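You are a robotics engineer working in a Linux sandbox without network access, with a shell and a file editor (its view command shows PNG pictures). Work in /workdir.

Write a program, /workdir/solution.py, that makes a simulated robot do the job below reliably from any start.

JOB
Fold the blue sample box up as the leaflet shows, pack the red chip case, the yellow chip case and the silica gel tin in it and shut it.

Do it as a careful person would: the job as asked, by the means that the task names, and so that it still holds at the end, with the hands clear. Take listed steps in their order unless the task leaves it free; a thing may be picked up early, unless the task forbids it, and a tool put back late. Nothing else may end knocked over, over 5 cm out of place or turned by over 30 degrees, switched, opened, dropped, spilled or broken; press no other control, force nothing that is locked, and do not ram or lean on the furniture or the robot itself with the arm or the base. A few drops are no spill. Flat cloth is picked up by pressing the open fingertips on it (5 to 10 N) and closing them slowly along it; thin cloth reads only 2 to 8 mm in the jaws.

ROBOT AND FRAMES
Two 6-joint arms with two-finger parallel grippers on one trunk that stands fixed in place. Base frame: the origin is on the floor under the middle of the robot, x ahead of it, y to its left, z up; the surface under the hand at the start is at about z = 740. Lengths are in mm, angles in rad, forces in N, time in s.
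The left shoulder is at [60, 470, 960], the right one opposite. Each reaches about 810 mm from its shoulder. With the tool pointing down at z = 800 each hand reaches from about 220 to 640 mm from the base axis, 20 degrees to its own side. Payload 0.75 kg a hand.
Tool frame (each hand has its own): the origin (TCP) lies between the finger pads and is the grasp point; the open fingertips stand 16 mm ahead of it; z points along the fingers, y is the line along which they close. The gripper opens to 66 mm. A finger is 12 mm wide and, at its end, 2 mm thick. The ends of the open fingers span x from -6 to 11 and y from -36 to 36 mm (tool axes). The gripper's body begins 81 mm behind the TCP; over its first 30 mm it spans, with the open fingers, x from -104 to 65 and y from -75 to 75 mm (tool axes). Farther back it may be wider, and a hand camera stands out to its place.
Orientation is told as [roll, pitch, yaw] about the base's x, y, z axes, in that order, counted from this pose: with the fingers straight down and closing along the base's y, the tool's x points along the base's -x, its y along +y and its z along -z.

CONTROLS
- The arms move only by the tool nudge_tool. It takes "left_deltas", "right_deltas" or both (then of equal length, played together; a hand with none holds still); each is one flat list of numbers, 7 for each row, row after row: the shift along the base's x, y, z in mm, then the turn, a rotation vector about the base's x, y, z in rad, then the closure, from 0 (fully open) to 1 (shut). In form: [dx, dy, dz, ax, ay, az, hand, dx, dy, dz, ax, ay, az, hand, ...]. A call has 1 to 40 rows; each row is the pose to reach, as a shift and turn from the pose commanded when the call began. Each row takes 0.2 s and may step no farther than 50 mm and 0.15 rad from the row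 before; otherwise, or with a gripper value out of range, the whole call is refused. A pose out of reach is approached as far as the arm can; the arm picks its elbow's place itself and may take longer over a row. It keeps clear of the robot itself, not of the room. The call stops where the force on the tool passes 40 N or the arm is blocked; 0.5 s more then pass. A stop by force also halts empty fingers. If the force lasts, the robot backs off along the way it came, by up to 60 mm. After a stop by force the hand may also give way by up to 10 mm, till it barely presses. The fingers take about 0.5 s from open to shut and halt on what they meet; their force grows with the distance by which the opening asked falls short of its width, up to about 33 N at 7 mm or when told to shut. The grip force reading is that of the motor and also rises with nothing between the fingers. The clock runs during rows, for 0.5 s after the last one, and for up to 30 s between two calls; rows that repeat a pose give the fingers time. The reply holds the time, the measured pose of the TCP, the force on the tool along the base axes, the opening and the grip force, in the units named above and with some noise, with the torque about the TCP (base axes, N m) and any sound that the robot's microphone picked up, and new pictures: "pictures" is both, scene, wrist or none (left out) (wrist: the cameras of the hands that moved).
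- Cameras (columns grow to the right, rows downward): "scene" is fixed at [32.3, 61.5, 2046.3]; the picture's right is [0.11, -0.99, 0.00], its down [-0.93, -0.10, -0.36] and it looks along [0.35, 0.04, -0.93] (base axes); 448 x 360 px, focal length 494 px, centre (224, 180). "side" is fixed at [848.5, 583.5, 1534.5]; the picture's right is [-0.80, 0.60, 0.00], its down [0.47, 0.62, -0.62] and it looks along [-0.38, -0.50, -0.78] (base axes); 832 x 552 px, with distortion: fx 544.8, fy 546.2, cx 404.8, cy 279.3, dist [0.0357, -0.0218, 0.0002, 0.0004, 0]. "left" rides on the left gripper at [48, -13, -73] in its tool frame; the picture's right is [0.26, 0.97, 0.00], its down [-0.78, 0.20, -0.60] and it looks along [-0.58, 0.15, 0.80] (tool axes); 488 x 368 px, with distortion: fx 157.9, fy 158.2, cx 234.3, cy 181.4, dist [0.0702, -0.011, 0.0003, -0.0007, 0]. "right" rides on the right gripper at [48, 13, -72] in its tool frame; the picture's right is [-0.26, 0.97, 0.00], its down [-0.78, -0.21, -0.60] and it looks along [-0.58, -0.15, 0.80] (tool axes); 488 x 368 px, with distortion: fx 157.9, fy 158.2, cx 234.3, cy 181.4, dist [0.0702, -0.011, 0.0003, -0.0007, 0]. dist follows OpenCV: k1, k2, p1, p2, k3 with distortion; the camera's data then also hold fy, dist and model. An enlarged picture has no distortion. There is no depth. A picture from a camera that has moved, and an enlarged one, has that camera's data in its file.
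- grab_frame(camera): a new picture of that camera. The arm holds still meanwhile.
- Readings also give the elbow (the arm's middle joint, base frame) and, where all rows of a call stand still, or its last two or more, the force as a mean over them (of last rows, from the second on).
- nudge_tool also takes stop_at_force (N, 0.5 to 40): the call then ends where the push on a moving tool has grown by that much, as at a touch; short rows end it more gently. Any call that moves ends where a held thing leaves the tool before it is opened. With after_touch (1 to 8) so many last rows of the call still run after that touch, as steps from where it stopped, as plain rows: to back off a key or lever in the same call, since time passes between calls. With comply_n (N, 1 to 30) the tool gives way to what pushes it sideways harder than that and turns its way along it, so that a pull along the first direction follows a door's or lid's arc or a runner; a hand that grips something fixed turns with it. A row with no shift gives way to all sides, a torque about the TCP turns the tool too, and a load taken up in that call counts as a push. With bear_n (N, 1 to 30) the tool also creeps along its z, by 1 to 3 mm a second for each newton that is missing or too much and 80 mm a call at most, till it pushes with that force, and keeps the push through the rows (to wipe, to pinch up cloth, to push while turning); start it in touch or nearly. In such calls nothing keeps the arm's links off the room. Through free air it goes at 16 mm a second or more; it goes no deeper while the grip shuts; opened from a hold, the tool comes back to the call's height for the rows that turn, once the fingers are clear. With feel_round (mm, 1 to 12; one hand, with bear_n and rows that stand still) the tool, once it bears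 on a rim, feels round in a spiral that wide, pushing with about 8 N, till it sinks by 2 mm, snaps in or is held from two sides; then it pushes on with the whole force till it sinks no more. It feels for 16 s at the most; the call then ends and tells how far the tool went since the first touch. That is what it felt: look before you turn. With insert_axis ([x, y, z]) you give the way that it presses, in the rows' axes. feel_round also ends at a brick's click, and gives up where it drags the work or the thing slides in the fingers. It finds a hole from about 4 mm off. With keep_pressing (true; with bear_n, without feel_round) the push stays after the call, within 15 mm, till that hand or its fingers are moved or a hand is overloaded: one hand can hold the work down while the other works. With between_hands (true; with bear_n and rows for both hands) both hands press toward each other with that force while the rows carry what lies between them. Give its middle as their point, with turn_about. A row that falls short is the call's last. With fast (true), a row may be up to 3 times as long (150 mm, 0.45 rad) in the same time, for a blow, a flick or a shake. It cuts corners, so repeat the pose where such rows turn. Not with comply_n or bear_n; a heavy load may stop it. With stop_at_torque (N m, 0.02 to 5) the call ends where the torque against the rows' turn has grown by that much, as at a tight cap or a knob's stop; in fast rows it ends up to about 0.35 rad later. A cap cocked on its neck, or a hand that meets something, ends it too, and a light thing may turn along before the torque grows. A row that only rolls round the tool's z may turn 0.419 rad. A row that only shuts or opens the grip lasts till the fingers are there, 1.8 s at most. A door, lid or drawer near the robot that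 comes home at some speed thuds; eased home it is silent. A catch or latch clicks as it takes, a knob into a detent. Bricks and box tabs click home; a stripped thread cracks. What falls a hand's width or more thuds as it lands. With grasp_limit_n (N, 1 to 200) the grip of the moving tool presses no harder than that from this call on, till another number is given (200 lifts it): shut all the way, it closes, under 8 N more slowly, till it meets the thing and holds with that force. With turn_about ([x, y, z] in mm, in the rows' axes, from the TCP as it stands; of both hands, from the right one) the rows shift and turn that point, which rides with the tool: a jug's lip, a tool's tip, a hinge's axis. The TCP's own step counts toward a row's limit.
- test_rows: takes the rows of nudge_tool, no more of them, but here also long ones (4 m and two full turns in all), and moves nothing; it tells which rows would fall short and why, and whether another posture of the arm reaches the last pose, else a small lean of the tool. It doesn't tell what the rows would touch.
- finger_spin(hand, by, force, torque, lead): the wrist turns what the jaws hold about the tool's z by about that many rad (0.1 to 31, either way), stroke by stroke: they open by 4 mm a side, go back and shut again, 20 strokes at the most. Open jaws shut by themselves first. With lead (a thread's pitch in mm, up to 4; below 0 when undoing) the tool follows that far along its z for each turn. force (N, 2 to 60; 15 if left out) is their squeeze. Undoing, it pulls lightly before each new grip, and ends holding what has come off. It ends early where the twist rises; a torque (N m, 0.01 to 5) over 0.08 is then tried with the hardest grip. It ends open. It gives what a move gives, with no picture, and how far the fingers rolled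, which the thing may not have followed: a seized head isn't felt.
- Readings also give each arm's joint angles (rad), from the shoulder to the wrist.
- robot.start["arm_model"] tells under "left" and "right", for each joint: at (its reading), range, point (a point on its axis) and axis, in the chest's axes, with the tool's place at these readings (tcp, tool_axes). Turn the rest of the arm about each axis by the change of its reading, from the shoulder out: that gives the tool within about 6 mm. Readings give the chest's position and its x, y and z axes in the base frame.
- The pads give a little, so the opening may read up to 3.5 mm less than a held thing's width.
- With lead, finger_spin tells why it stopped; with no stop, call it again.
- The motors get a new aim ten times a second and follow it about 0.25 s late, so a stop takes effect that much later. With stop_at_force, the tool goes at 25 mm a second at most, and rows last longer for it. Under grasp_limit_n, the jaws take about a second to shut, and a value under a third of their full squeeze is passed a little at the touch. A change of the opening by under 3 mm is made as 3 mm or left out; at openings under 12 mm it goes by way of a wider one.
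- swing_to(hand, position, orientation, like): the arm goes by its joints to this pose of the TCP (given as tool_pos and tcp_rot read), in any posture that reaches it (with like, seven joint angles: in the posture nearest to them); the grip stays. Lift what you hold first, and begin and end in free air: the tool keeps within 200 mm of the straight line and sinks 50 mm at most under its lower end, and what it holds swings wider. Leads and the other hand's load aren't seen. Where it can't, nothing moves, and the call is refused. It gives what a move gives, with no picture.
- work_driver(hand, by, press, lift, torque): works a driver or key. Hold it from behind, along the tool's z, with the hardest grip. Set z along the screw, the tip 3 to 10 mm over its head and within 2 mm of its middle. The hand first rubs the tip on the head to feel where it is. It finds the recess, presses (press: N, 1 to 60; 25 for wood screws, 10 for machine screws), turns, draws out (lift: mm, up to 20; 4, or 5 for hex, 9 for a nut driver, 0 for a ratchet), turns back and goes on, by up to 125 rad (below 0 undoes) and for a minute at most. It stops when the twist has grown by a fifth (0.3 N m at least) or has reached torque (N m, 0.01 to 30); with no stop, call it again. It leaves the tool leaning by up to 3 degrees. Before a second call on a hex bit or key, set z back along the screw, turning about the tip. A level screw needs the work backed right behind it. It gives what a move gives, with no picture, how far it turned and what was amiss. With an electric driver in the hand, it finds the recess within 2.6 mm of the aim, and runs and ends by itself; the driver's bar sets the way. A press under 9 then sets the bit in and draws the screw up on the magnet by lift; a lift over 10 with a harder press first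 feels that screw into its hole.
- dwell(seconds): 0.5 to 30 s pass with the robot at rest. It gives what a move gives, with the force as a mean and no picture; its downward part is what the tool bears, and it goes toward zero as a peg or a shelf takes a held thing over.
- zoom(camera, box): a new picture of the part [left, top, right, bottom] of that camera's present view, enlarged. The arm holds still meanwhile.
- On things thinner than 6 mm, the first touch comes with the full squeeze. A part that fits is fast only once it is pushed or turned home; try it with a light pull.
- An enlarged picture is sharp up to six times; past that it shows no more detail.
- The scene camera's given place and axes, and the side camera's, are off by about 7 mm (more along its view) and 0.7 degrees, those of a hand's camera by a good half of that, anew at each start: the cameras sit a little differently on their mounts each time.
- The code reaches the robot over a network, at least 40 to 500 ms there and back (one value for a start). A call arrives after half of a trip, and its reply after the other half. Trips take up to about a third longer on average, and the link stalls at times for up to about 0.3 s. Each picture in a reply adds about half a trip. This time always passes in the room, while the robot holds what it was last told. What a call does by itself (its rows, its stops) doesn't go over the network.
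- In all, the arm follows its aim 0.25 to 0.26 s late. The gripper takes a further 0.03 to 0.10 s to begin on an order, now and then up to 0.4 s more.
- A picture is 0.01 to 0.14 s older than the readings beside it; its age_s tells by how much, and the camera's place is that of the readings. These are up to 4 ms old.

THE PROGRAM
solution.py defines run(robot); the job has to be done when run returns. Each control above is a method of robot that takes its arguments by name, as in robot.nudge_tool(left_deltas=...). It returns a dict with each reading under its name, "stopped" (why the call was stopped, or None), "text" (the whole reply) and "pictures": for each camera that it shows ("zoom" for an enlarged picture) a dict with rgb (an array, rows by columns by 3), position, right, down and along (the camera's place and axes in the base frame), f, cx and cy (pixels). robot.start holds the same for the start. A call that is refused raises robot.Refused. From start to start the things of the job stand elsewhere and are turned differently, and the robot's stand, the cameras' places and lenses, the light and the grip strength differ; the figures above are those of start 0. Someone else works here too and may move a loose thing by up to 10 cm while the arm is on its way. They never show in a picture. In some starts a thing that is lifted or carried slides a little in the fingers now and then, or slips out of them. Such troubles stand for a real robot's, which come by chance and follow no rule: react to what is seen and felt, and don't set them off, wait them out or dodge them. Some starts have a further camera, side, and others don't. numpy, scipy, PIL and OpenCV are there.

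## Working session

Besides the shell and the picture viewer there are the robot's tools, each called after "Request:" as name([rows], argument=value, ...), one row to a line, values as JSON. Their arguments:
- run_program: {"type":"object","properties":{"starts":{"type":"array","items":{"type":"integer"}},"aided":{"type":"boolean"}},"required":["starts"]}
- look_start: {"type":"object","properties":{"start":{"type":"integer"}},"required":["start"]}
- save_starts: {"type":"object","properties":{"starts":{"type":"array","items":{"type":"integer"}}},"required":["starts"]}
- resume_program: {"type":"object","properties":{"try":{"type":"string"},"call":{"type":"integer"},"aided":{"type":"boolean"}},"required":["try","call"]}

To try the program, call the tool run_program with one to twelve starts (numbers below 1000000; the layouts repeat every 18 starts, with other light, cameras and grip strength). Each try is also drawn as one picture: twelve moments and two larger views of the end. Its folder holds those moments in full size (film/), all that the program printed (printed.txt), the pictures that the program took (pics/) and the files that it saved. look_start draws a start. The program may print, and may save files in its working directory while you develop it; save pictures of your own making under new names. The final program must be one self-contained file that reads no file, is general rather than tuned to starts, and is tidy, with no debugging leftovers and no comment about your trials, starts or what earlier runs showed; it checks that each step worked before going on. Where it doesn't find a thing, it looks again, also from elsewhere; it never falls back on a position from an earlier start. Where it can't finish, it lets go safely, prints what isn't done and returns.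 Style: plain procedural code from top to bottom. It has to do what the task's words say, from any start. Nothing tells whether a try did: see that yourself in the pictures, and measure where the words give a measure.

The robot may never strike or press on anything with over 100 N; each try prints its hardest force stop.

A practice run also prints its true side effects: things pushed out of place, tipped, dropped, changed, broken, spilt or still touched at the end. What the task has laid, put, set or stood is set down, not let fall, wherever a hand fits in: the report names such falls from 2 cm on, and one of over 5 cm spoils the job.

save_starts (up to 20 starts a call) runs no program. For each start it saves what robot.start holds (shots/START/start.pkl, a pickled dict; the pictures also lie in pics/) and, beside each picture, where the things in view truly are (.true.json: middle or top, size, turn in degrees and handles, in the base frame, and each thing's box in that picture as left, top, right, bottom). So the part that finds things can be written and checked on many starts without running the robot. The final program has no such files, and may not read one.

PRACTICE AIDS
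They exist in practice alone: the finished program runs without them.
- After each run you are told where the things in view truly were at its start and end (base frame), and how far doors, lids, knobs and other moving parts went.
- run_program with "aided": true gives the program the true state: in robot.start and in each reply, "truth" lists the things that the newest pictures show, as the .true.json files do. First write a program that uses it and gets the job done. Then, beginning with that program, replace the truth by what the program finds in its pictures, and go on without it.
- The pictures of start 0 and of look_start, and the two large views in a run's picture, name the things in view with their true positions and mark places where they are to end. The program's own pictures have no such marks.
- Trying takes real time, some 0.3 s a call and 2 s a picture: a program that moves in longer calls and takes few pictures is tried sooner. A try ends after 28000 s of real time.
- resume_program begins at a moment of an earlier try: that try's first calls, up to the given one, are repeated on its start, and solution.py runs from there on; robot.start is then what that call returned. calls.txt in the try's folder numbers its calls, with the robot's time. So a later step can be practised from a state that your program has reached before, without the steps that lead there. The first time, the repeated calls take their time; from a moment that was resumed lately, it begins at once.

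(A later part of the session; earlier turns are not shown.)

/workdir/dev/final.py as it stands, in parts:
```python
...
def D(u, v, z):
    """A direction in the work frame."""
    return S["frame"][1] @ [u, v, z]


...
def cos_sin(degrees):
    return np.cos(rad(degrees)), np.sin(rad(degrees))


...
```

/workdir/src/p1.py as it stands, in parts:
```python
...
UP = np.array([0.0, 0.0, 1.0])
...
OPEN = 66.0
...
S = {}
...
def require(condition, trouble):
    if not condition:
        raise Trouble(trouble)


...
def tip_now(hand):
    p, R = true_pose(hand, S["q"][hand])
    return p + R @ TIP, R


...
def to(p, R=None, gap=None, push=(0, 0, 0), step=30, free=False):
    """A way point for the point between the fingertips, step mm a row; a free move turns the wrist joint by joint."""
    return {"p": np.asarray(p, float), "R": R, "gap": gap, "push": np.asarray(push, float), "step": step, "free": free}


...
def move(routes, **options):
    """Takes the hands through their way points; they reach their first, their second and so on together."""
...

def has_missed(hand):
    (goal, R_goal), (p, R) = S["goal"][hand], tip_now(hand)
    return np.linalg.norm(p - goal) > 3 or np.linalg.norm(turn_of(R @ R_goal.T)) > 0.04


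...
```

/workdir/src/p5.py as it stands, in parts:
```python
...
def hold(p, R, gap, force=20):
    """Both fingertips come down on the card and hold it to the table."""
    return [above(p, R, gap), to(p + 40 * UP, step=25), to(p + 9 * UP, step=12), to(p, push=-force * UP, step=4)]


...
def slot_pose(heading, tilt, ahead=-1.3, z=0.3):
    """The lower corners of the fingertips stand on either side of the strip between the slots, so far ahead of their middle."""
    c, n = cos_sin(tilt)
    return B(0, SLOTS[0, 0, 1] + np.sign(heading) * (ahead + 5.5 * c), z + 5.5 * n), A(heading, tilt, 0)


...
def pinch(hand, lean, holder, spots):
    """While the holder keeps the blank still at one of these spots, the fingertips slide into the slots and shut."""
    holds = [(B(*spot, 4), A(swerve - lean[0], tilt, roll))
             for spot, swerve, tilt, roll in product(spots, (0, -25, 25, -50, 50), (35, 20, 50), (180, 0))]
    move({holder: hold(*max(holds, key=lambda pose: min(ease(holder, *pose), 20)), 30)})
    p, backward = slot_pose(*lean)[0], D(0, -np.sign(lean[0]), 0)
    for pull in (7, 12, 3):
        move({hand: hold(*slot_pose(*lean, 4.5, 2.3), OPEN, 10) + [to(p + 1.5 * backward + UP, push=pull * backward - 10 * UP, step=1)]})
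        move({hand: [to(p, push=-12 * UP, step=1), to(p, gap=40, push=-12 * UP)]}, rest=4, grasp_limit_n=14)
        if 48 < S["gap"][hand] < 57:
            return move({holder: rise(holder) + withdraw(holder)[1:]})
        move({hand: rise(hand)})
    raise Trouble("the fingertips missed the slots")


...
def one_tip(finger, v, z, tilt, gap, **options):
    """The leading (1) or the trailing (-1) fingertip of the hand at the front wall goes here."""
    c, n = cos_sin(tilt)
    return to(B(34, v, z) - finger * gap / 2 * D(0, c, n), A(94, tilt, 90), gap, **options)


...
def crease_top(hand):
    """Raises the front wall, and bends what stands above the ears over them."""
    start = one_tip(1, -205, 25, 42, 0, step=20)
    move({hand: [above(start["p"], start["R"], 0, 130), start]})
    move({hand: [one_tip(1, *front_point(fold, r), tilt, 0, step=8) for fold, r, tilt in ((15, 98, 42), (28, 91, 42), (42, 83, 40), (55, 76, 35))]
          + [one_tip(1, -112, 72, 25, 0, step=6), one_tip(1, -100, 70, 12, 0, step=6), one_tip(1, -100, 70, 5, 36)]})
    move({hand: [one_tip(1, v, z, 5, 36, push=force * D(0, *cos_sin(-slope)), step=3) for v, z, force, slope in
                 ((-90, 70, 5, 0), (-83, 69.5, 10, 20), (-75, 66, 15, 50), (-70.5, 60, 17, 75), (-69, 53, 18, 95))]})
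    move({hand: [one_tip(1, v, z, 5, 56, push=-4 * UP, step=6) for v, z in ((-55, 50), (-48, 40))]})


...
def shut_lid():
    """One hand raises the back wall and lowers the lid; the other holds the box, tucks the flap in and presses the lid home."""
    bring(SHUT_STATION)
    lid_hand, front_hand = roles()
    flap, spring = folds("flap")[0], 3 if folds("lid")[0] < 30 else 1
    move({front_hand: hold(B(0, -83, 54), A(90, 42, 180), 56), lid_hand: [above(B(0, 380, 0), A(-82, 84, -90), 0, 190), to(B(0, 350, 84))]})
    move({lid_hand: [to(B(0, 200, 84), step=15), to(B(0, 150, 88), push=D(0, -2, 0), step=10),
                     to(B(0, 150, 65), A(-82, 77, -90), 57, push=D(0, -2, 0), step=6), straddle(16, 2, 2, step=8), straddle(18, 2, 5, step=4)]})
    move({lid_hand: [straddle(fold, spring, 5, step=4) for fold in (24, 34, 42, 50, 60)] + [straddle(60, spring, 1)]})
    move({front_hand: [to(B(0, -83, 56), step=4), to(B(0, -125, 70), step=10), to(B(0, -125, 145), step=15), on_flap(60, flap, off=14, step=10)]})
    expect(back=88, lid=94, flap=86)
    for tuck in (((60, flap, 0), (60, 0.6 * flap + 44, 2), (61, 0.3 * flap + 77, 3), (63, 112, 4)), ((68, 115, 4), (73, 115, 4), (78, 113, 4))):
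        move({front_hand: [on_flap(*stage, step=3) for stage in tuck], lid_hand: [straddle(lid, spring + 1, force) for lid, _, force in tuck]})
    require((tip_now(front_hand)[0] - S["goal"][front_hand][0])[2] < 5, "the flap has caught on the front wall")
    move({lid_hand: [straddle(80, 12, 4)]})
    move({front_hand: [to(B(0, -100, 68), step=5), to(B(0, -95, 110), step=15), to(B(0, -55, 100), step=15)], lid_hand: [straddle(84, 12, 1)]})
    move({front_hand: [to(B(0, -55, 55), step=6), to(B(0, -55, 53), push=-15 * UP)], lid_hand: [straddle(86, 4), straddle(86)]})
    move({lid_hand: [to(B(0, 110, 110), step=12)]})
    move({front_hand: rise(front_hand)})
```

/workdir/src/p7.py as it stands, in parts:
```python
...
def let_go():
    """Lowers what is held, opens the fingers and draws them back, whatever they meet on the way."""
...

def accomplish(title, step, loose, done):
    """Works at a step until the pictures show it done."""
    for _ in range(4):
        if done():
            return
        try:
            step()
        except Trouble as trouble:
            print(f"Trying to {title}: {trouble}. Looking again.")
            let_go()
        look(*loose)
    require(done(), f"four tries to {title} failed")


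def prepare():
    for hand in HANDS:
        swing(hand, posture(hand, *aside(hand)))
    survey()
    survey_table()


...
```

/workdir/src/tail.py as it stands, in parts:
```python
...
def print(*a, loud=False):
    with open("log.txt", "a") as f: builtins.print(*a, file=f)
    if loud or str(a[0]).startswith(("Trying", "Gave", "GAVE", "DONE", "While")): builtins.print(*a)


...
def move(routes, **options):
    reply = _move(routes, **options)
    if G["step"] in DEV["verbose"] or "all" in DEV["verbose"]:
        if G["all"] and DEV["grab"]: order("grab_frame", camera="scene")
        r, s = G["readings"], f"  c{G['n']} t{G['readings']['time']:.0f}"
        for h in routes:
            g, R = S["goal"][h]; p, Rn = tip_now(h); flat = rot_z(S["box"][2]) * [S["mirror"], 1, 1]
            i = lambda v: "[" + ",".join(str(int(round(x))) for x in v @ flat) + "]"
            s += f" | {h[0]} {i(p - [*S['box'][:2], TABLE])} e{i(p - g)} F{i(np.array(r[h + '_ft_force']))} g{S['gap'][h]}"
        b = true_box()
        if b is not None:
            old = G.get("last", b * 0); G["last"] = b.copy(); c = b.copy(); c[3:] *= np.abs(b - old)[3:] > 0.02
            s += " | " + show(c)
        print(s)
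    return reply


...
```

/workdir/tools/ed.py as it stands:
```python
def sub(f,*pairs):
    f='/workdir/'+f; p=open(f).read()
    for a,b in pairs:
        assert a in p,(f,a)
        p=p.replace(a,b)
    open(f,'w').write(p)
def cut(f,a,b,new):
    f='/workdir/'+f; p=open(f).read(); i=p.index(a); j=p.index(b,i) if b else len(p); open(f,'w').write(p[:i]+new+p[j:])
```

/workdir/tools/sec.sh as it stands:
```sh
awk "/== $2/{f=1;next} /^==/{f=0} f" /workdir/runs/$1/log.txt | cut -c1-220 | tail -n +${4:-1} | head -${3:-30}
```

```bash
cd /workdir; for r in 062_start13 062_start16 062_start14 062_start17; do echo $r; tools/sec.sh $r roll_front 16 | cut -c1-170; done
```

```text
062_start13
  c176 t454 | l [-24,26,4] e[0,2,0] F[-4,6,22] g34.9 | (425,16,-4) 
  c178 t459 | r [34,-207,26] e[0,-2,1] F[-2,-1,0] g0.0 | (426,16,-4) 
  c180 t465 | r [37,-121,69] e[3,-3,0] F[-1,-1,-2] g35.5 | (426,16,-4) fr+84 top+6 in+6 fe- 89 fe+ 89
  c182 t470 | r [32,-86,56] e[-2,1,5] F[-5,-4,19] g35.2 | (426,16,-4) fr+92 top+64 in+21 fe- 103 fe+ 109
  c184 t473 | r [42,-82,53] e[8,-6,16] F[-8,-14,16] g53.8 | (430,19,-2) top+67 in+24 s- 86 fe+ 107
  c186 t477 | r [38,-75,15] e[4,2,6] F[1,4,3] g31.7 | (430,20,-2) fr+89 top+96 in+63 s- 90 fe- 90 s+ 90 fe+ 90
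  c188 t483 | r [36,-77,16] e[2,6,8] F[0,1,1] g16.0 | (429,17,-3) top+77 in+92
Trying to roll the front wall over: the inner wall does not go in. Looking again.
  c190 t486 | l [-22,26,5] e[0,0,0] F[0,-1,0] g35.2 | (429,17,-3) top+75 in+95
  c192 t487 | r [36,-78,17] e[0,0,0] F[0,0,0] g8.6 | (429,19,-2) top+70 in+110
  c194 t490 | l [-25,47,44] e[0,0,-1] F[2,-2,-1] g58.6 | (424,21,0) 
  c196 t493 | r [32,-78,62] e[-1,-1,0] F[1,1,-2] g32.6 | (423,21,0) fr+65 top+52 in+62 s- 87 fe- 87 s+ 87 fe+ 88
 look8 t501 (423,21,0) fr+52 top+52 in+62 s- 87 fe- 84 be- 86 s+ 87 fe+ 88 be+ 84 | err -7.4,-6.5,-0.5 fr:+5 top:-37 in:+34  cpu3
  c202 t515 | l [-26,25,4] e[-2,1,0] F[-4,6,21] g36.5 | (423,20,0) fr+52 s- 85 fe- 84 s+ 86
  c204 t521 | r [34,-147,43] e[0,-1,0] F[-1,-1,0] g65.9 | (424,20,0) 
  c206 t528 | r [38,-69,43] e[4,-4,2] F[-2,-3,-1] g52.2 | (424,19,0) fr+81 top+50 fe- 88
062_start16
  c197 t498 | r [-24,27,6] e[0,3,2] F[-3,4,25] g36.7 | (413,-3,-175) 
  c199 t503 | l [32,-205,25] e[-2,0,0] F[-1,-1,-1] g0.0 | (413,-3,-175) 
  c201 t509 | l [36,-120,69] e[2,-2,1] F[2,0,1] g36.0 | (413,-3,-175) fr+84 top+6 in+6 fe- 89 fe+ 89
  c203 t514 | l [32,-86,56] e[-2,1,5] F[-6,-5,19] g35.8 | (413,-3,-175) fr+91 top+70 in+13 fe- 105 fe+ 107
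  c205 t517 | l [43,-83,54] e[9,-7,16] F[-7,-13,17] g54.0 | (420,-9,-178) top+74 in+15 s- 86 s+ 86
     STOP stopped in row 13 (left hand): the force on the tool passed its limit at 49 N (the readings are from after the stop); the commanded pose is now the measured one
Trying to roll the front wall over: stopped in row 13 (left hand): the force on the tool passed its limit at 49 N (the readings are from after the stop); the commanded po
  c208 t522 | l [49,-67,52] e[4,5,22] F[-7,-8,18] g41.0 | (425,-14,-179) top+84 in+13 s- 90 s+ 90
  c210 t523 | r [-18,32,6] e[1,0,0] F[2,0,0] g36.5 | (425,-14,-179) top+85
  c212 t526 | l [47,-70,95] e[0,0,-1] F[-1,0,0] g65.0 | (426,-24,-180) fr+52 top+48 in+3 s- 86 fe- 85 s+ 86 fe+ 87
  c214 t529 | r [-24,54,43] e[-2,1,-3] F[1,0,0] g60.7 | (425,-25,179) s- 78
 look11 t536 (425,-25,179) fr+52 top+48 in+3 s- 78 fe- 84 be- 86 s+ 86 fe+ 87 be+ 83 | err 6.1,-6.3,0.0 fr:-6 top:+18 in:-11 s-:+9 be-:+10 be+:+6  cpu3
  c219 t543 | r [-88,39,88] e[-2,-1,1] F[0,0,0] g39.6 | (425,-25,179) 
  c221 t547 | r [-83,42,24] e[0,2,0] F[-1,2,-2] g1.9 | (426,-25,179) s- 87
  c223 t550 | r [-99,25,28] e[-1,1,0] F[0,2,-2] g1.9 | (405,-1,-176) tilt1 s- 88 fe- 86
  c225 t553 | r [-83,40,93] e[-2,0,1] F[-1,1,0] g36.2 | (406,0,-176) s- 86 fe- 84
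062_start14
  c243 t655 | l [-28,27,3] e[-4,3,-1] F[-1,1,18] g36.9 | (412,-4,-6) 
  c245 t661 | r [31,-206,26] e[-3,-1,1] F[0,-1,0] g0.0 | (412,-4,-6) 
  c247 t667 | r [35,-121,69] e[1,-3,1] F[-1,-2,-1] g35.9 | (412,-4,-6) fr+86 top+6 in+5 fe- 89
  c249 t673 | r [33,-88,53] e[-1,-1,2] F[-3,-3,17] g35.7 | (412,-4,-5) fr+91 top+77 in+16 s- 88 fe- 101 fe+ 100
  c251 t677 | r [40,-78,43] e[6,-2,5] F[3,2,7] g55.5 | (412,-3,-5) top+73 in+34
  c253 t681 | r [35,-78,9] e[1,-1,0] F[2,4,1] g30.8 | (412,-3,-5) fr+89 top+90 in+69 fe- 90 fe+ 90
  c255 t687 | r [37,-84,9] e[3,-1,1] F[4,3,0] g8.4 | (413,-3,-5) fr+90 top+74 in+106
  c257 t689 | r [34,-82,20] e[0,1,0] F[3,5,0] g16.3 | (413,-3,-5) in+105
  c259 t693 | r [34,-84,19] e[0,-1,-1] F[2,4,2] g8.7 | (413,-3,-5) 
  c261 t697 | r [34,-84,10] e[0,-1,-2] F[3,4,13] g8.7 | (413,-3,-5) top+80 in+100
     heard click, click
  c263 t703 | r [35,-84,10] e[1,-1,2] F[-2,-2,1] g8.2 | (413,-3,-5) 
  c265 t706 | r [34,-83,19] e[0,0,-1] F[3,4,-1] g16.1 | (413,-3,-5) 
  c267 t709 | r [33,-84,19] e[-1,-1,-1] F[-4,-4,0] g8.6 | (413,-3,-5) in+101
  c269 t713 | r [33,-84,14] e[-1,-1,2] F[0,-1,21] g8.6 | (413,-3,-5) 
  c271 t718 | r [34,-83,111] e[0,0,1] F[-3,-3,-2] g35.7 | (413,-3,-5) 
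062_start17
  c193 t549 | l [-26,26,4] e[-2,2,0] F[-4,5,20] g35.6 | (412,4,-7) 
  c195 t555 | r [32,-206,26] e[-2,-1,1] F[-1,0,0] g0.0 | (412,4,-7) 
  c197 t561 | r [35,-120,70] e[1,-2,1] F[-3,-3,-1] g35.9 | (412,4,-7) fr+85 top+6 in+5 fe- 89
  c199 t567 | r [32,-87,53] e[-2,0,2] F[-5,-5,19] g35.9 | (412,4,-7) fr+91 top+70 in+20 fe- 101 fe+ 104
  c201 t570 | r [42,-78,47] e[8,-2,9] F[0,-1,12] g54.7 | (414,5,-7) top+68 in+33 s- 87 s+ 88
  c203 t575 | r [37,-76,11] e[3,0,2] F[3,5,3] g31.3 | (414,5,-7) fr+90 top+97 in+61 s- 90 fe- 90 s+ 90 fe+ 90
  c205 t581 | r [37,-83,12] e[3,0,4] F[1,0,3] g8.7 | (413,4,-7) top+73 in+108 s- 88 s+ 88
  c207 t583 | r [34,-84,18] e[0,-1,-2] F[1,1,-1] g15.6 | (413,4,-7) top+75 in+104
  c209 t586 | r [33,-84,19] e[-1,-1,-1] F[0,0,-5] g9.2 | (413,4,-7) top+76
     heard click, click
  c211 t590 | r [33,-84,6] e[-1,-1,-6] F[4,4,8] g9.0 | (413,4,-7) top+80 in+100
  c213 t595 | r [34,-83,109] e[0,0,-1] F[-1,0,-1] g35.9 | (413,4,-7) in+99
  c215 t600 | l [-25,24,110] e[0,-2,0] F[2,-2,-1] g35.6 | (413,3,-7) 
 look11 t607 (413,3,-7) fr+90 top+80 in+99 s- 89 fe- 90 be- 88 s+ 89 fe+ 90 be+ 88 | err 5.4,0.7,1.0 top:-45 in:-4 s-:-4  cpu2
```

```bash
cd /workdir; for r in runs/06[01]_start*; do echo $r; awk '/== roll_front/{f=1;next} /^==/{f=0} f' $r/log.txt | grep -E 'g(3[3-7]|5[3-8])\.' | grep -E '\[3[0-9],-[5-9][0-9],[3-6][0-9]\]' | head -2 | cut -c1-150; awk '/== crease_front/{f=1;next} /^==/{f=0} f' $r/log.txt | grep look | tail -1; done
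```

```text
runs/060_start2
  c183 t480 | r [33,-86,52] e[-1,1,0] F[1,2,13] g36.5 | (427,10,-5) fr+89 top+84 in+19 s- 89 fe- 96 s+ 89 fe+ 95
  c185 t483 | r [35,-77,38] e[1,-1,0] F[0,-1,3] g56.3 | (427,10,-5) top+96 fe- 90 fe+ 90
 look7 t450 (426,11,-5) fr+29 s- 86 fe- 86 be- 84 s+ 86 fe+ 86 be+ 87 | err -9.2,-1.0,-0.3 fe-:+4 fe+:-4  cpu2
runs/060_start5
  c215 t632 | l [31,-87,47] e[-3,0,-5] F[1,3,10] g36.3 | (419,-3,-176) fr+89 top+95 in+21 s- 90 fe- 90 s+ 90 fe+ 92
  c217 t636 | l [33,-75,35] e[-1,1,-2] F[2,2,2] g56.1 | (419,-3,-176) fr+87 top+92 in+27 fe+ 89
 look13 t599 (417,-5,-176) fr+30 s- 88 fe- 87 be- 89 s+ 87 fe+ 87 be+ 88 | err -0.7,-4.4,-0.1  cpu2
runs/060_start8
  c199 t541 | l [32,-87,47] e[-2,0,-5] F[2,3,12] g36.9 | (428,-10,-175) fr+90 top+99 in+20 s- 90 fe- 92 s+ 90 fe+ 93
  c201 t544 | l [34,-77,36] e[0,-1,-1] F[-4,-4,4] g55.8 | (428,-10,-175) top+96 in+22 fe- 90 fe+ 90
 look10 t510 (426,-11,-175) fr+29 s- 88 fe- 86 be- 85 s+ 87 fe+ 86 be+ 88 | err -4.6,-1.9,-0.8  cpu2
runs/061_start10
  c199 t515 | l [31,-85,54] e[-3,2,3] F[-4,-2,18] g35.8 | (411,-14,-175) fr+91 top+63 in+26 s- 85 fe- 102 fe+ 105
 look10 t486 (410,-16,-175) fr+28 s- 85 fe- 83 be- 87 s+ 85 fe+ 88 be+ 85 | err 4.7,3.4,0.5  cpu2
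runs/061_start12
  c236 t630 | l [33,-89,47] e[-1,-2,-5] F[1,2,13] g36.5 | (420,-9,-176) fr+91 top+99 in+21 s- 91 fe- 93 s+ 91 fe+ 93
  c238 t633 | l [34,-77,35] e[0,-1,-3] F[6,6,2] g55.6 | (420,-9,-176) top+96 in+24 fe- 90 fe+ 90
 look14 t599 (419,-10,-176) fr+31 s- 86 fe- 84 be- 86 s+ 88 fe+ 89 be+ 86 | err -1.4,1.6,-0.1 s-:-8 fe-:-5  cpu2
runs/061_start6
  c236 t641 | r [32,-87,51] e[-2,0,0] F[-3,-1,14] g35.6 | (416,7,-5) fr+91 top+90 in+12 s- 90 fe- 97 s+ 90 fe+ 97
  c238 t644 | r [35,-77,37] e[1,-1,0] F[-2,-3,1] g55.9 | (416,7,-5) top+97 in+17 fe- 92 fe+ 91
 look10 t610 (415,8,-5) fr+30 s- 86 fe- 86 be- 86 s+ 87 fe+ 87 be+ 88 | err 5.1,0.6,0.3  cpu2
runs/061_start7
  c205 t533 | r [33,-86,55] e[-1,1,4] F[-5,-5,20] g36.0 | (413,5,-4) fr+91 top+63 in+28 s- 85 fe- 101 fe+ 106
 look10 t504 (413,6,-4) fr+29 s- 84 fe- 86 be- 84 s+ 87 fe+ 85 be+ 86 | err 7.2,3.4,0.0  cpu2
runs/061_start9
  c183 t504 | r [32,-86,51] e[-2,1,-1] F[1,3,14] g36.4 | (410,9,-4) fr+90 top+87 in+12 s- 89 fe- 96 s+ 89 fe+ 96
  c185 t508 | r [37,-79,43] e[3,-3,5] F[1,1,6] g56.2 | (410,9,-4) in+22
 look7 t474 (409,10,-4) fr+29 s- 84 fe- 86 be- 85 s+ 87 fe+ 86 be+ 86 | err 7.1,-3.2,-0.5 top:-4 in:+5  cpu2
```

```bash
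cd /workdir; cat tools/ed.py; PYTHONPATH=tools python3 - <<'E'
from ed import *
sub('src/p5.py',
('''    for pull in (7, 12, 3):
        move({hand: hold(*slot_pose(*lean, 4.5, 2.3), OPEN, 10) + [to(p + 1.5 * backward + UP, push=pull * backward - 10 * UP, step=1)]})
''','''    for ahead in (4.5, 7, 2.5):
        move({hand: hold(*slot_pose(*lean, ahead, 2.3), OPEN, 10)})
        for pull in (5, 8, 11, 14):
            move({hand: [to(p + 1.5 * backward + UP, gap=gap, push=pull * backward - 10 * UP, step=1) for gap in (OPEN, 59, OPEN)]}, rest=2)
            if short_of(hand, backward) < 1.5:
                break
'''),
('''    move({hand: [one_tip(1, v, z, 5, 36, push=force * D(0, *cos_sin(-slope)), step=3) for v, z, force, slope in
                 ((-90, 70, 5, 0), (-83, 69.5, 10, 20), (-75, 66, 15, 50), (-70.5, 60, 17, 75), (-69, 53, 18, 95))]})
    move({hand: [one_tip(1, v, z, 5, 56, push=-4 * UP, step=6) for v, z in ((-55, 50), (-48, 40))]})
''','''    for stroke in (((-90, 70, 5, 0), (-83, 69.5, 10, 20), (-75, 66, 15, 50), (-70.5, 60, 17, 75), (-69, 53, 18, 95)),
                   ((-72, 59, 8, 105), (-72, 53, 20, 103)), ((-75, 59, 8, 110), (-74, 53, 23, 106))):
        move({hand: [one_tip(1, v, z, 5, 36, push=force * D(0, *cos_sin(-slope)), step=3) for v, z, force, slope in stroke]})
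        if short_of(hand, -UP) < 1:
            break
    move({hand: [one_tip(1, v, z, 5, 56, push=-4 * UP, step=6) for v, z in ((-55, 50), (-48, 40))]})
    require(short_of(hand, -UP) < 11, "the inner wall has caught on the ears")
'''),
('''require((tip_now(front_hand)[0] - S["goal"][front_hand][0])[2] < 5, "the flap''', '''require(short_of(front_hand, -UP) < 5, "the flap'''))
sub('src/p1.py',
('''def has_missed(hand):''','''def short_of(hand, way):
    """How far the fingertips have stayed behind their last way point, along this direction."""
    return (S["goal"][hand][0] - tip_now(hand)[0]) @ way


def has_missed(hand):'''))
cut('src/p7.py','def accomplish(','def prepare(','''def attempt(title, action):
    try:
        action()
    except Trouble as trouble:
        print(f"Trying to {title}: {trouble}.")
        let_go()
        return False
    return True


def accomplish(title, step, loose, done):
    """Works at a step until the pictures show it done."""
    for _ in range(5):
        if done():
            return
        attempt(title, step)
        require(any(attempt("see the box", partial(look, *loose)) for _ in range(2)), "the box cannot be made out")
    require(done(), f"five tries to {title} failed")


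''')
E
tail -45 src/p7.py | head -30; grep -n '==' runs/062_start16/log.txt | tail -12; grep -n '== roll' runs/062_start13/log.txt; cat tools/build.py
```

```text
def sub(f,*pairs):
    f='/workdir/'+f; p=open(f).read()
    for a,b in pairs:
        assert a in p,(f,a)
        p=p.replace(a,b)
    open(f,'w').write(p)
def cut(f,a,b,new):
    f='/workdir/'+f; p=open(f).read(); i=p.index(a); j=p.index(b,i) if b else len(p); open(f,'w').write(p[:i]+new+p[j:])
    ("crease the wings", crease_wings, ("back", "wing"), lambda: folds("wing").min() > 35),
    ("stand the wings up", press_wings, ("back", "wing"), lambda: folds("wing").min() > 86),
    *((f"pack the {name}", partial(pack, name), (), partial(is_packed, name)) for name in THINGS),
    ("shut the lid", shut_lid, ("back", "lid", "flap"), lambda: lid_slope(1) > 175))


def attempt(title, action):
    try:
        action()
    except Trouble as trouble:
        print(f"Trying to {title}: {trouble}.")
        let_go()
        return False
    return True


def accomplish(title, step, loose, done):
    """Works at a step until the pictures show it done."""
    for _ in range(5):
        if done():
            return
        attempt(title, step)
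        require(any(attempt("see the box", partial(look, *loose)) for _ in range(2)), "the box cannot be made out")
    require(done(), f"five tries to {title} failed")


def prepare():
    for hand in HANDS:
        swing(hand, posture(hand, *aside(hand)))
    survey()
62:== fold_front_ears call 111
81:== fold_back_ears call 147
95:== crease_front call 173
106:== roll_front call 194
138:== crease_back call 254
148:== crease_flap call 272
154:== crease_wings call 282
165:== press_wings call 303
175:== pack_red call 323
186:== pack_yel call 340
197:== pack_sil call 357
208:== shut_lid call 374
93:== roll_front call 173
"""build.py [final] | [resume=path] [verbose=a,b] [stop=step] [truth=0/1]"""
import sys,glob
src=''.join(open(f).read() for f in sorted(glob.glob('/workdir/src/p[0-9].py')))
open('/workdir/dev/final.py','w').write(src)
if 'final' not in sys.argv:
    a=dict(x.split('=') for x in sys.argv[1:])
    DEV={'resume':'/workdir/runs/'+a['resume'] if 'resume' in a else None,'verbose':tuple(a.get('verbose','none').split(',')),'stop':a.get('stop'),'truth':int(a.get('truth',0)),'tries':int(a.get('tries',9)),'grab':int(a.get('grab',1))}
    src+=open('/workdir/src/tail.py').read()+f'\nDEV = {DEV!r}\n'
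    if 'extra' in a: src+=open(a['extra']).read()
compile(src,'solution','exec')
open('/workdir/solution.py','w').write(src)
```

```bash
cd /workdir; python3 tools/build.py verbose=all resume=062_start16/cp_roll_front.pkl stop=crease_back
```

```text
(no output)
```

Request:
resume_program(try="062_start16", call=194, aided=true)

```text
start 16: the program ran to its end; ended at 553 s after 29 calls; force stops 0; side effects: none; picture: runs/063_start16/film.png
truly, at the start (base frame, mm): blue sample box middle [449.0, 100.0, 741.0], turned 160.0 degrees; red chip case middle [498.0, -258.0, 749.0], turned 76.0 degrees; blue sample box inside top [449.0, 98.0, 743.0], turned 160.0 degrees; yellow chip case middle [527.0, -453.0, 749.0], turned 101.0 degrees; silica gel tin middle [511.0, 377.0, 748.0], turned -115.0 degrees; blue sample box right side middle [349.0, 137.0, 741.0], turned to -0.0 degrees (shut 90.0, open 0.0); blue sample box right back ear middle [310.0, 32.0, 741.0], turned to 0.0 degrees (shut 90.0, open 0.0); blue sample box right front ear middle [388.0, 243.0, 741.0], turned to -0.0 degrees (shut 90.0, open 0.0); blue sample box back wall middle [411.0, -5.0, 741.0], turned to -0.0 degrees (shut 90.0, open 0.0); blue sample box front wall middle [488.0, 205.0, 741.0], turned to -0.0 degrees (shut 90.0, open 0.0); blue sample box wall top middle [498.0, 232.0, 741.0], turned to -0.0 degrees (shut 90.0, open 0.0); blue sample box right lid wing middle [282.0, -75.0, 741.0], turned to 0.0 degrees (shut 90.0, open 0.0); blue sample box lid flap middle [338.0, -202.0, 741.0], turned to 0.0 degrees (shut 90.0, open 0.0); blue sample box lid middle [374.0, -106.0, 741.0], turned to 0.0 degrees (shut 90.0, open 0.0); blue sample box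 inner wall middle [508.0, 259.0, 741.0], turned to -0.0 degrees (shut 90.0, open 0.0); blue sample box left side middle [550.0, 63.0, 741.0], turned to -0.0 degrees (shut 90.0, open 0.0)
truly, at the end (base frame, mm): blue sample box middle [414.0, -3.0, 742.0], turned -175.0 degrees; red chip case middle [569.0, -378.0, 749.0], turned 101.0 degrees; blue sample box inside top [414.0, -4.0, 743.0], turned -175.0 degrees; yellow chip case middle [527.0, -453.0, 749.0], turned 101.0 degrees; silica gel tin middle [511.0, 377.0, 748.0], turned -115.0 degrees; blue sample box right lid wing middle [335.0, -232.0, 742.0], turned to 0.2 degrees (shut 90.0, open 0.0); blue sample box lid flap middle [439.0, -323.0, 742.0], turned to 0.0 degrees (shut 90.0, open 0.0); blue sample box lid middle [431.0, -221.0, 741.0], turned to 0.0 degrees (shut 90.0, open 0.0); blue sample box right back ear middle [367.0, -92.0, 768.0], turned to 85.7 degrees (shut 90.0, open 0.0); blue sample box wall top middle [407.0, 81.0, 793.0], turned to 80.5 degrees (shut 90.0, open 0.0); blue sample box right front ear middle [354.0, 76.0, 768.0], turned to 89.6 degrees (shut 90.0, open 0.0); blue sample box back wall middle [423.0, -115.0, 741.0], turned to -0.0 degrees (shut 90.0, open 0.0); blue sample box left lid wing middle [528.0, -217.0, 742.0], turned to 0.1 degrees (shut 90.0, open 0.0); blue sample box front wall middle [407.0, 84.0, 767.0], turned to 89.5 degrees (shut 90.0, open 0.0); blue sample box inner wall middle [407.0, 77.0, 768.0], turned to 98.6 degrees (shut 90.0, open 0.0); blue sample box left back ear middle [474.0, -85.0, 768.0], turned to 82.9 degrees (shut 90.0, open 0.0)
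truly, parts that move: blue sample box right side turns from 90 (shut) to 0 (open) degrees: -0 at the start, -8.6 to 146.9 on the way, 88.7 at the end; blue sample box right back ear turns from 90 (shut) to 0 (open) degrees: 0 at the start, -27.9 to 158.9 on the way, 85.7 at the end; blue sample box right front ear turns from 90 (shut) to 0 (open) degrees: -0 at the start, -27.9 to 157.1 on the way, 89.6 at the end; blue sample box back wall turns from 90 (shut) to 0 (open) degrees: -0 at the start, -2.1 to 5.1 on the way, -0 at the end; blue sample box front wall turns from 90 (shut) to 0 (open) degrees: -0 at the start, -0 to 91.9 on the way, 89.5 at the end; blue sample box wall top turns from 90 (shut) to 0 (open) degrees: -0 at the start, -0 to 97 on the way, 80.5 at the end; blue sample box right lid wing turns from 90 (shut) to 0 (open) degrees: 0 at the start, 0 to 0.2 on the way, 0.2 at the end; blue sample box lid flap turns from 90 (shut) to 0 (open) degrees: 0 at the start, 0 to 0 on the way, 0 at the end
```

```bash
cd /workdir; cut -c1-180 runs/063_start16/log.txt | head -24; python3 tools/build.py verbose=all resume=062_start15/cp_crease_sides.pkl stop=press_sides
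```

```text
== roll_front call 194
  c197 t496 | r [-25,27,6] e[-1,3,2] F[-2,3,24] g36.7 | (413,-3,-175) 
  c199 t502 | l [33,-205,26] e[-1,0,1] F[-1,-1,0] g0.0 | (413,-3,-175) 
  c201 t508 | l [34,-121,69] e[0,-3,0] F[-2,-3,0] g36.0 | (413,-3,-175) fr+84 top+6 in+5 fe- 89 fe+ 89
  c203 t512 | l [32,-86,56] e[-2,1,5] F[-7,-6,19] g35.8 | (413,-3,-175) fr+92 top+71 in+10 fe- 110 fe+ 109
  c205 t516 | l [31,-91,52] e[-3,-1,1] F[-5,-2,18] g36.5 | (413,-3,-175) fr+86 top+91 in+9 s- 90 fe- 99 s+ 90 fe+ 99
  c207 t519 | l [40,-78,46] e[6,-2,8] F[-1,-4,9] g55.2 | (414,-3,-176) fr+91 top+86 in+16 fe- 105 fe+ 103
  c209 t523 | l [36,-77,11] e[2,0,2] F[1,3,1] g31.4 | (414,-3,-176) fr+89 top+97 in+62 fe- 90 fe+ 90
  c211 t528 | l [36,-83,13] e[2,0,5] F[-2,-2,2] g8.4 | (414,-3,-175) top+73 in+107 s- 88 s+ 88
  c213 t531 | l [34,-82,20] e[0,1,0] F[5,4,-1] g16.3 | (414,-3,-175) top+75 in+104
  c215 t534 | l [34,-83,21] e[0,0,1] F[0,0,0] g8.9 | (414,-3,-175) 
     heard click, click
  c217 t537 | l [35,-83,13] e[1,0,1] F[-2,-1,12] g8.9 | (414,-3,-175) top+81 in+100
  c219 t542 | l [33,-84,110] e[-1,-1,0] F[-3,-3,-2] g36.0 | (414,-2,-175) 
  c221 t546 | r [-26,30,108] e[-2,3,-2] F[0,1,0] g36.7 | (414,-3,-175) 
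 look11 t553 (414,-3,-175) fr+90 top+80 in+99 s- 89 fe- 90 be- 86 s+ 89 fe+ 90 be+ 83 | err 5.9,-6.1,-0.8 top:-6 fe-:-6 be-:+10 be+:+6  cpu2
== crease_back call 223
```

Request:
resume_program(try="062_start15", call=49, aided=true)

```text
start 15: the program ran to its end; ended at 320 s after 93 calls; force stops 0; side effects: none; picture: runs/064_start15/film.png
truly, at the start (base frame, mm): blue sample box middle [425.0, -49.0, 741.0], turned 24.0 degrees; red chip case middle [449.0, -410.0, 749.0], turned -158.0 degrees; blue sample box inside top [424.0, -48.0, 743.0], turned 24.0 degrees; yellow chip case middle [504.0, -284.0, 749.0], turned 140.0 degrees; silica gel tin middle [556.0, 350.0, 748.0], turned 152.0 degrees; blue sample box lid middle [335.0, 151.0, 741.0], turned to 0.0 degrees (shut 90.0, open 0.0); blue sample box back wall middle [379.0, 53.0, 741.0], turned to -0.0 degrees (shut 90.0, open 0.0); blue sample box left lid wing middle [245.0, 114.0, 741.0], turned to 0.0 degrees (shut 90.0, open 0.0); blue sample box left back ear middle [282.0, 9.0, 741.0], turned to 0.0 degrees (shut 90.0, open 0.0); blue sample box right lid wing middle [422.0, 193.0, 741.0], turned to 0.0 degrees (shut 90.0, open 0.0); blue sample box lid flap middle [293.0, 244.0, 741.0], turned to 0.0 degrees (shut 90.0, open 0.0); blue sample box right back ear middle [477.0, 96.0, 741.0], turned to 0.0 degrees (shut 90.0, open 0.0); blue sample box left front ear middle [373.0, -196.0, 741.0], turned to -0.0 degrees (shut 90.0, open 0.0); blue sample box left side middle [327.0, -93.0, 741.0], turned to -0.0 degrees (shut 90.0, open 0.0); blue sample box wall top middle [483.0, -178.0, 741.0], turned to -0.0 degrees (shut 90.0, open 0.0); blue sample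 box front wall middle [471.0, -152.0, 741.0], turned to -0.0 degrees (shut 90.0, open 0.0)
truly, at the end (base frame, mm): blue sample box middle [378.0, 6.0, 742.0], turned -40.0 degrees; red chip case middle [449.0, -410.0, 749.0], turned -158.0 degrees; blue sample box inside top [379.0, 7.0, 743.0], turned -40.0 degrees; yellow chip case middle [504.0, -284.0, 749.0], turned 140.0 degrees; silica gel tin middle [588.0, 416.0, 748.0], turned 163.0 degrees; blue sample box left back ear middle [375.0, 154.0, 760.0], turned to 0.7 degrees (shut 90.0, open 0.0); blue sample box left lid wing middle [448.0, 238.0, 742.0], turned to 0.1 degrees (shut 90.0, open 0.0); blue sample box right front ear middle [380.0, -145.0, 760.0], turned to 0.0 degrees (shut 90.0, open 0.0); blue sample box inner wall middle [268.0, -124.0, 742.0], turned to 0.0 degrees (shut 90.0, open 0.0); blue sample box wall top middle [286.0, -102.0, 742.0], turned to 0.0 degrees (shut 90.0, open 0.0); blue sample box left side middle [302.0, 70.0, 760.0], turned to 47.3 degrees (shut 90.0, open 0.0); blue sample box front wall middle [305.0, -80.0, 742.0], turned to 0.2 degrees (shut 90.0, open 0.0); blue sample box lid middle [520.0, 172.0, 741.0], turned to 0.0 degrees (shut 90.0, open 0.0); blue sample box back wall middle [450.0, 91.0, 742.0], turned to -0.0 degrees (shut 90.0, open 0.0); blue sample box lid flap middle [586.0, 250.0, 742.0], turned to 0.2 degrees (shut 90.0, open 0.0); blue sample box left front ear middle [229.0, -16.0, 760.0], turned to 0.0 degrees (shut 90.0, open 0.0)
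truly, parts that move: blue sample box lid turns from 90 (shut) to 0 (open) degrees: 0 at the start, 0 to 3.9 on the way, 0 at the end; blue sample box back wall turns from 90 (shut) to 0 (open) degrees: -0 at the start, -2.1 to 5 on the way, -0 at the end; blue sample box left lid wing turns from 90 (shut) to 0 (open) degrees: 0 at the start, 0 to 0.1 on the way, 0.1 at the end; blue sample box left back ear turns from 90 (shut) to 0 (open) degrees: 0 at the start, 0 to 0.7 on the way, 0.7 at the end; blue sample box right lid wing turns from 90 (shut) to 0 (open) degrees: 0 at the start, 0 to 0 on the way, 0 at the end; blue sample box lid flap turns from 90 (shut) to 0 (open) degrees: 0 at the start, 0 to 0.2 on the way, 0.2 at the end; blue sample box right back ear turns from 90 (shut) to 0 (open) degrees: 0 at the start, 0 to 1.3 on the way, 1.1 at the end; blue sample box left front ear turns from 90 (shut) to 0 (open) degrees: -0 at the start, -0 to -0 on the way, 0 at the end
Trying to crease the sides: stopped in row 11 (right hand): the held thing left the tool; the commanded pose is now the measured one.
Trying to crease the sides: the blank slipped out of the fingers.
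```

```bash
cd /workdir; cut -c1-180 runs/064_start15/log.txt | head -60
```

```text
== crease_sides call 49
  c51 t119 | l [-2,111,5] e[-2,1,1] F[-1,7,25] g30.0 | (425,-50,24) 
  c53 t125 | r [2,-71,7] e[2,-1,2] F[0,-1,11] g66.0 | (425,-50,24) 
  c55 t128 | r [1,-75,7] e[1,2,3] F[3,5,7] g65.4 | (426,-50,24) 
  c57 t131 | r [1,-79,6] e[1,-2,2] F[-1,8,10] g64.8 | (426,-51,24) 
  c59 t135 | r [-3,-79,5] e[-3,-4,2] F[-6,-3,17] g55.8 | (426,-51,24) 
  c61 t141 | l [25,421,224] e[-2,0,-1] F[1,1,-1] g66.0 | (426,-51,24) 
  c63 t144 | r [-2,-76,24] e[-2,-1,-1] F[1,0,-1] g51.6 | (424,-49,24) tilt3 
     STOP stopped in row 11 (right hand): the held thing left the tool; the commanded pose is now the measured one
Trying to crease the sides: stopped in row 11 (right hand): the held thing left the tool; the commanded pose is now the measured one.
  c66 t149 | l [-296,200,224] e[0,0,0] F[1,0,0] g66.0 | (397,-14,-6) 
  c68 t150 | r [56,-61,27] e[0,0,0] F[0,0,0] g39.9 | (397,-14,-6) 
  c70 t153 | l [-301,204,266] e[0,1,-2] F[0,0,-2] g66.0 | (397,-14,-6) 
  c72 t155 | r [66,-80,65] e[0,0,-2] F[1,3,-1] g63.9 | (397,-14,-6) 
 look5 t160 (397,-14,-6)  | err 10.6,4.0,0.1 s-:+9  cpu2
  c78 t172 | l [-2,110,7] e[-2,0,3] F[-4,3,25] g30.0 | (397,-15,-6) 
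  c80 t179 | r [0,-71,8] e[0,-2,3] F[-7,-9,20] g64.8 | (398,-14,-5) 
  c82 t182 | r [1,-73,8] e[1,3,4] F[2,8,11] g65.4 | (398,-14,-5) 
  c84 t185 | r [1,-74,8] e[1,3,4] F[-1,6,14] g64.8 | (398,-15,-5) 
  c86 t188 | r [3,-76,7] e[3,0,3] F[0,10,14] g66.0 | (398,-15,-5) 
  c88 t191 | r [4,-76,7] e[4,-1,4] F[-3,-5,21] g52.5 | (398,-15,-5) 
  c91 t201 | l [-154,345,225] e[0,-1,0] F[1,-1,0] g64.2 | (398,-15,-5) 
  c93 t204 | r [0,-77,22] e[0,-2,-4] F[0,1,-1] g41.1 | (394,-15,-6) 
  c95 t208 | r [1,-75,27] e[1,0,-2] F[-1,2,-1] g41.1 | (394,-15,-6) 
Trying to crease the sides: the blank slipped out of the fingers.
  c97 t209 | l [-294,201,225] e[0,0,0] F[0,0,-1] g64.2 | (394,-15,-6) 
  c99 t210 | r [1,-75,27] e[0,0,0] F[-1,-1,0] g41.1 | (394,-15,-6) 
  c101 t213 | l [-301,204,268] e[-1,0,-2] F[0,-1,0] g64.2 | (394,-15,-6) 
  c103 t216 | r [7,-97,65] e[1,0,-1] F[0,2,-1] g64.8 | (394,-15,-6) 
 look6 t220 (394,-15,-6)  | err 10.7,4.0,0.0 s-:+10  cpu2
  c109 t232 | l [-1,111,7] e[-1,1,3] F[-5,5,24] g31.2 | (395,-16,-6) 
  c111 t238 | r [-1,-70,7] e[-1,-1,2] F[-6,-6,14] g64.2 | (395,-16,-6) 
  c113 t242 | r [-2,-72,8] e[-2,4,3] F[-1,6,8] g65.4 | (395,-17,-5) 
  c115 t245 | r [-1,-74,8] e[-1,3,4] F[-2,7,11] g65.1 | (396,-17,-5) 
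  c117 t248 | r [1,-80,6] e[1,-3,1] F[-1,7,9] g65.4 | (396,-17,-5) 
  c119 t262 | r [3,-79,6] e[3,-4,3] F[-2,-6,11] g52.2 | (396,-17,-5) 
  c122 t272 | l [-151,348,225] e[0,1,0] F[0,0,-2] g66.0 | (396,-17,-5) 
  c124 t276 | r [0,-74,27] e[0,1,1] F[0,1,-1] g51.6 | (395,-12,-6) tilt3 
  c126 t279 | r [-1,-73,33] e[-1,2,3] F[-1,0,-1] g51.6 | (373,9,-36) tilt7 back+2
  c128 t287 | r [-1,-74,81] e[-1,1,1] F[-1,3,-1] g51.6 | l [-145,6,94] e[-1,0,1] F[-2,1,-3] g39.0 | (375,4,-42) tilt14 
  c130 t290 | l [-106,2,82] e[-1,-1,-1] F[-1,0,-1] g1.8 | (374,4,-42) tilt16 back+4 s- 4
  c132 t294 | r [98,-124,184] e[2,3,3] F[0,3,0] g59.7 | (375,4,-42) tilt17 lid+4
  c134 t299 | l [-107,0,89] e[1,0,0] F[1,0,0] g1.8 | r [149,0,70] e[-2,0,3] F[0,-1,0] g65.7 | (377,6,-39) tilt7 back-2 s--2
  c136 t302 | r [102,2,49] e[-3,2,3] F[1,4,-1] g2.1 | (376,8,-39) tilt17 s--10 s+ 37
  c138 t308 | l [-80,0,30] e[-1,0,1] F[-1,0,-1] g1.8 | r [82,2,31] e[2,2,2] F[1,3,-1] g1.8 | (378,5,-39) s- 93 s+ 89
  c140 t313 | l [-129,1,79] e[1,1,-1] F[2,0,-1] g35.7 | r [129,1,79] e[-1,1,0] F[0,3,-1] g35.7 | (378,6,-40) s- 47 s+ 45
 look7 t319 (378,6,-40) s- 47 s+ 45 | err 11.2,3.5,-0.7  cpu1
== press_sides call 142
```

```bash
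cd /workdir; PYTHONPATH=tools python3 - <<'E'
from ed import *
sub('src/p5.py',
('''            move({hand: [to(p + 1.5 * backward + UP, gap=gap, push=pull * backward - 10 * UP, step=1) for gap in (OPEN, 59, OPEN)]}, rest=2)
            if short_of(hand, backward) < 1.5:
                break
        move({hand: [to(p, push=-12 * UP, step=1), to(p, gap=40, push=-12 * UP)]}, rest=4, grasp_limit_n=14)
''','''            move({hand: [to(p + 3 * backward + UP, gap=gap, push=pull * backward - 10 * UP, step=1) for gap in (OPEN, 59, OPEN)]}, rest=2)
            if short_of(hand, backward) < -0.5:
                break
        seat = p + (2 - short_of(hand, backward)) * backward
        move({hand: [to(seat, push=-12 * UP, step=1), to(seat, gap=40, push=-12 * UP)]}, rest=4, grasp_limit_n=14)
'''),
('''    move({hand: [one_tip(1, v, z, 5, 56, push=-4 * UP, step=6) for v, z in ((-55, 50), (-48, 40))]})
    require(short_of(hand, -UP) < 11, ''','''    move({hand: [one_tip(1, v, z, 5, 56, push=D(0, -pull, -4), step=6) for v, z, pull in ((-55, 51, 0), (-47, 45, 0), (-50, 37, 2.5))]})
    require(short_of(hand, -UP) < 12, '''))
E
sed -i 's/i = lambda v: "\[" + ",".join(str(int(round(x))) for x in v @ flat) + "\]"/i = lambda v: "[" + ",".join(str(round(x, DEV.get("digits"))) for x in v @ flat) + "]"/' src/tail.py
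sed -i "s/'grab':int(a.get('grab',1))/'grab':int(a.get('grab',1)),'digits':int(a['digits']) if 'digits' in a else None/" tools/build.py
python3 tools/build.py verbose=all digits=1 resume=062_start15/cp_crease_sides.pkl stop=press_sides
```

```text
(no output)
```

Request:
resume_program(try="062_start15", call=49, aided=true)

```text
start 15: the program ran to its end; ended at 191 s after 32 calls; force stops 0; side effects: none; picture: runs/065_start15/film.png
truly, at the start (base frame, mm): blue sample box middle [425.0, -49.0, 741.0], turned 24.0 degrees; red chip case middle [449.0, -410.0, 749.0], turned -158.0 degrees; blue sample box inside top [424.0, -48.0, 743.0], turned 24.0 degrees; yellow chip case middle [504.0, -284.0, 749.0], turned 140.0 degrees; silica gel tin middle [556.0, 350.0, 748.0], turned 152.0 degrees; blue sample box lid middle [335.0, 151.0, 741.0], turned to 0.0 degrees (shut 90.0, open 0.0); blue sample box back wall middle [379.0, 53.0, 741.0], turned to -0.0 degrees (shut 90.0, open 0.0); blue sample box left lid wing middle [245.0, 114.0, 741.0], turned to 0.0 degrees (shut 90.0, open 0.0); blue sample box left back ear middle [282.0, 9.0, 741.0], turned to 0.0 degrees (shut 90.0, open 0.0); blue sample box right lid wing middle [422.0, 193.0, 741.0], turned to 0.0 degrees (shut 90.0, open 0.0); blue sample box lid flap middle [293.0, 244.0, 741.0], turned to 0.0 degrees (shut 90.0, open 0.0); blue sample box right back ear middle [477.0, 96.0, 741.0], turned to 0.0 degrees (shut 90.0, open 0.0); blue sample box left front ear middle [373.0, -196.0, 741.0], turned to -0.0 degrees (shut 90.0, open 0.0); blue sample box left side middle [327.0, -93.0, 741.0], turned to -0.0 degrees (shut 90.0, open 0.0); blue sample box wall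 top middle [483.0, -178.0, 741.0], turned to -0.0 degrees (shut 90.0, open 0.0); blue sample box front wall middle [471.0, -152.0, 741.0], turned to -0.0 degrees (shut 90.0, open 0.0)
truly, at the end (base frame, mm): blue sample box middle [380.0, 2.0, 742.0], turned -40.0 degrees; red chip case middle [449.0, -410.0, 749.0], turned -158.0 degrees; blue sample box inside top [381.0, 3.0, 743.0], turned -40.0 degrees; yellow chip case middle [504.0, -284.0, 749.0], turned 140.0 degrees; silica gel tin middle [588.0, 416.0, 748.0], turned 163.0 degrees; blue sample box left back ear middle [375.0, 151.0, 760.0], turned to 0.0 degrees (shut 90.0, open 0.0); blue sample box left lid wing middle [448.0, 235.0, 742.0], turned to 0.0 degrees (shut 90.0, open 0.0); blue sample box right front ear middle [384.0, -148.0, 760.0], turned to 0.0 degrees (shut 90.0, open 0.0); blue sample box inner wall middle [271.0, -128.0, 742.0], turned to -0.0 degrees (shut 90.0, open 0.0); blue sample box wall top middle [289.0, -106.0, 742.0], turned to -0.0 degrees (shut 90.0, open 0.0); blue sample box left side middle [304.0, 65.0, 760.0], turned to 47.3 degrees (shut 90.0, open 0.0); blue sample box front wall middle [308.0, -84.0, 742.0], turned to 0.2 degrees (shut 90.0, open 0.0); blue sample box lid middle [520.0, 171.0, 741.0], turned to 0.0 degrees (shut 90.0, open 0.0); blue sample box back wall middle [451.0, 88.0, 742.0], turned to -0.0 degrees (shut 90.0, open 0.0); blue sample box left front ear middle [232.0, -21.0, 760.0], turned to 0.0 degrees (shut 90.0, open 0.0); blue sample box lid flap middle [585.0, 249.0, 742.0], turned to 0.2 degrees (shut 90.0, open 0.0)
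truly, parts that move: blue sample box lid turns from 90 (shut) to 0 (open) degrees: 0 at the start, 0 to 4.1 on the way, 0 at the end; blue sample box back wall turns from 90 (shut) to 0 (open) degrees: -0 at the start, -2.1 to 5.2 on the way, -0 at the end; blue sample box left lid wing turns from 90 (shut) to 0 (open) degrees: 0 at the start, 0 to 0 on the way, 0 at the end; blue sample box left back ear turns from 90 (shut) to 0 (open) degrees: 0 at the start, 0 to 0 on the way, 0 at the end; blue sample box right lid wing turns from 90 (shut) to 0 (open) degrees: 0 at the start, 0 to 0 on the way, 0 at the end; blue sample box lid flap turns from 90 (shut) to 0 (open) degrees: 0 at the start, 0 to 0.2 on the way, 0.2 at the end; blue sample box right back ear turns from 90 (shut) to 0 (open) degrees: 0 at the start, 0 to 1.3 on the way, 1.1 at the end; blue sample box left front ear turns from 90 (shut) to 0 (open) degrees: -0 at the start, -0 to -0 on the way, 0 at the end
```

```bash
cd /workdir; cut -c1-180 runs/065_start15/log.txt | head -40;python3 tools/build.py verbose=all resume=062_start16/cp_roll_front.pkl stop=crease_back
```

```text
== crease_sides call 49
  c51 t119 | l [-1.8,110.9,5.4] e[-1.8,0.9,1.4] F[-0.9,6.0,24.1] g30.0 | (426,-50,24) 
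  c53 t125 | r [-0.0,-70.1,7.3] e[-0.0,-0.9,2.2] F[-5.5,-1.4,10.7] g65.4 | (426,-50,24) 
  c55 t129 | r [-0.1,-72.1,7.2] e[-0.1,5.9,3.1] F[-0.4,5.8,10.3] g65.1 | (426,-51,24) 
  c57 t132 | r [0.6,-79.3,5.5] e[0.6,-1.2,1.5] F[2.9,8.2,10.9] g65.4 | (426,-51,24) 
  c59 t135 | r [0.0,-79.1,5.4] e[0.0,-0.8,2.4] F[-4.9,-1.1,11.9] g53.4 | (426,-51,24) 
  c61 t142 | l [25.6,420.7,224.0] e[-1.5,-0.2,-1.0] F[2.0,-2.1,0.8] g66.0 | (427,-51,24) 
  c63 t145 | r [-0.5,-75.2,24.3] e[-0.5,-0.1,-1.4] F[4.1,1.4,-1.1] g51.6 | (425,-48,24) tilt3 
  c65 t150 | r [0.1,-73.0,28.8] e[-0.1,2.1,-1.1] F[-0.5,2.9,-0.6] g51.6 | (375,8,-37) tilt6 
  c67 t158 | r [0.5,-76.5,79.1] e[0.5,-1.4,-0.9] F[0.3,-1.6,-1.9] g51.6 | l [-144.4,4.3,92.1] e[-0.4,-1.3,-1.1] F[-1.5,0.8,0.4] g39.0 | (376,1,-42) tilt14 
  c69 t161 | l [-105.2,0.8,81.3] e[0.2,-2.3,-1.8] F[-1.0,0.7,-2.3] g1.8 | (376,1,-43) tilt16 back+5 s- 4
  c71 t165 | r [96.0,-125.1,180.3] e[-0.1,2.2,0.1] F[-0.4,2.7,-0.8] g59.7 | (376,0,-43) tilt17 lid+4
  c73 t169 | l [-106.1,-1.8,89.4] e[1.5,-1.8,1.1] F[0.2,0.6,0.7] g1.8 | r [149.6,0.2,66.9] e[-0.9,0.2,-0.3] F[0.5,3.4,-2.5] g65.7 | (378,3,-40) tilt7 back-2 s--2
  c75 t174 | r [103.1,0.7,50.2] e[-2.1,0.7,4.1] F[-2.4,-0.7,1.8] g2.1 | (377,5,-40) tilt16 s--10 s+ 37
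  c77 t179 | l [-78.5,-2.1,30.3] e[0.7,-2.2,1.2] F[1.3,-0.3,-0.1] g1.8 | r [82.7,1.0,30.3] e[3.3,1.0,1.2] F[0.5,3.4,1.1] g1.8 | (378,3,-39) s- 93 s+ 89
  c79 t184 | l [-127.5,-3.8,79.0] e[2.3,-3.8,-0.3] F[2.8,-0.2,-0.6] g36.0 | r [130.0,-1.6,77.4] e[0.2,-1.5,-1.9] F[-0.1,0.7,-0.3] g36.0 | (380,2,-40) s- 47 s+ 45
 look5 t190 (380,2,-40) s- 47 s+ 45 | err 11.1,4.1,-0.1  cpu1
== press_sides call 81
```

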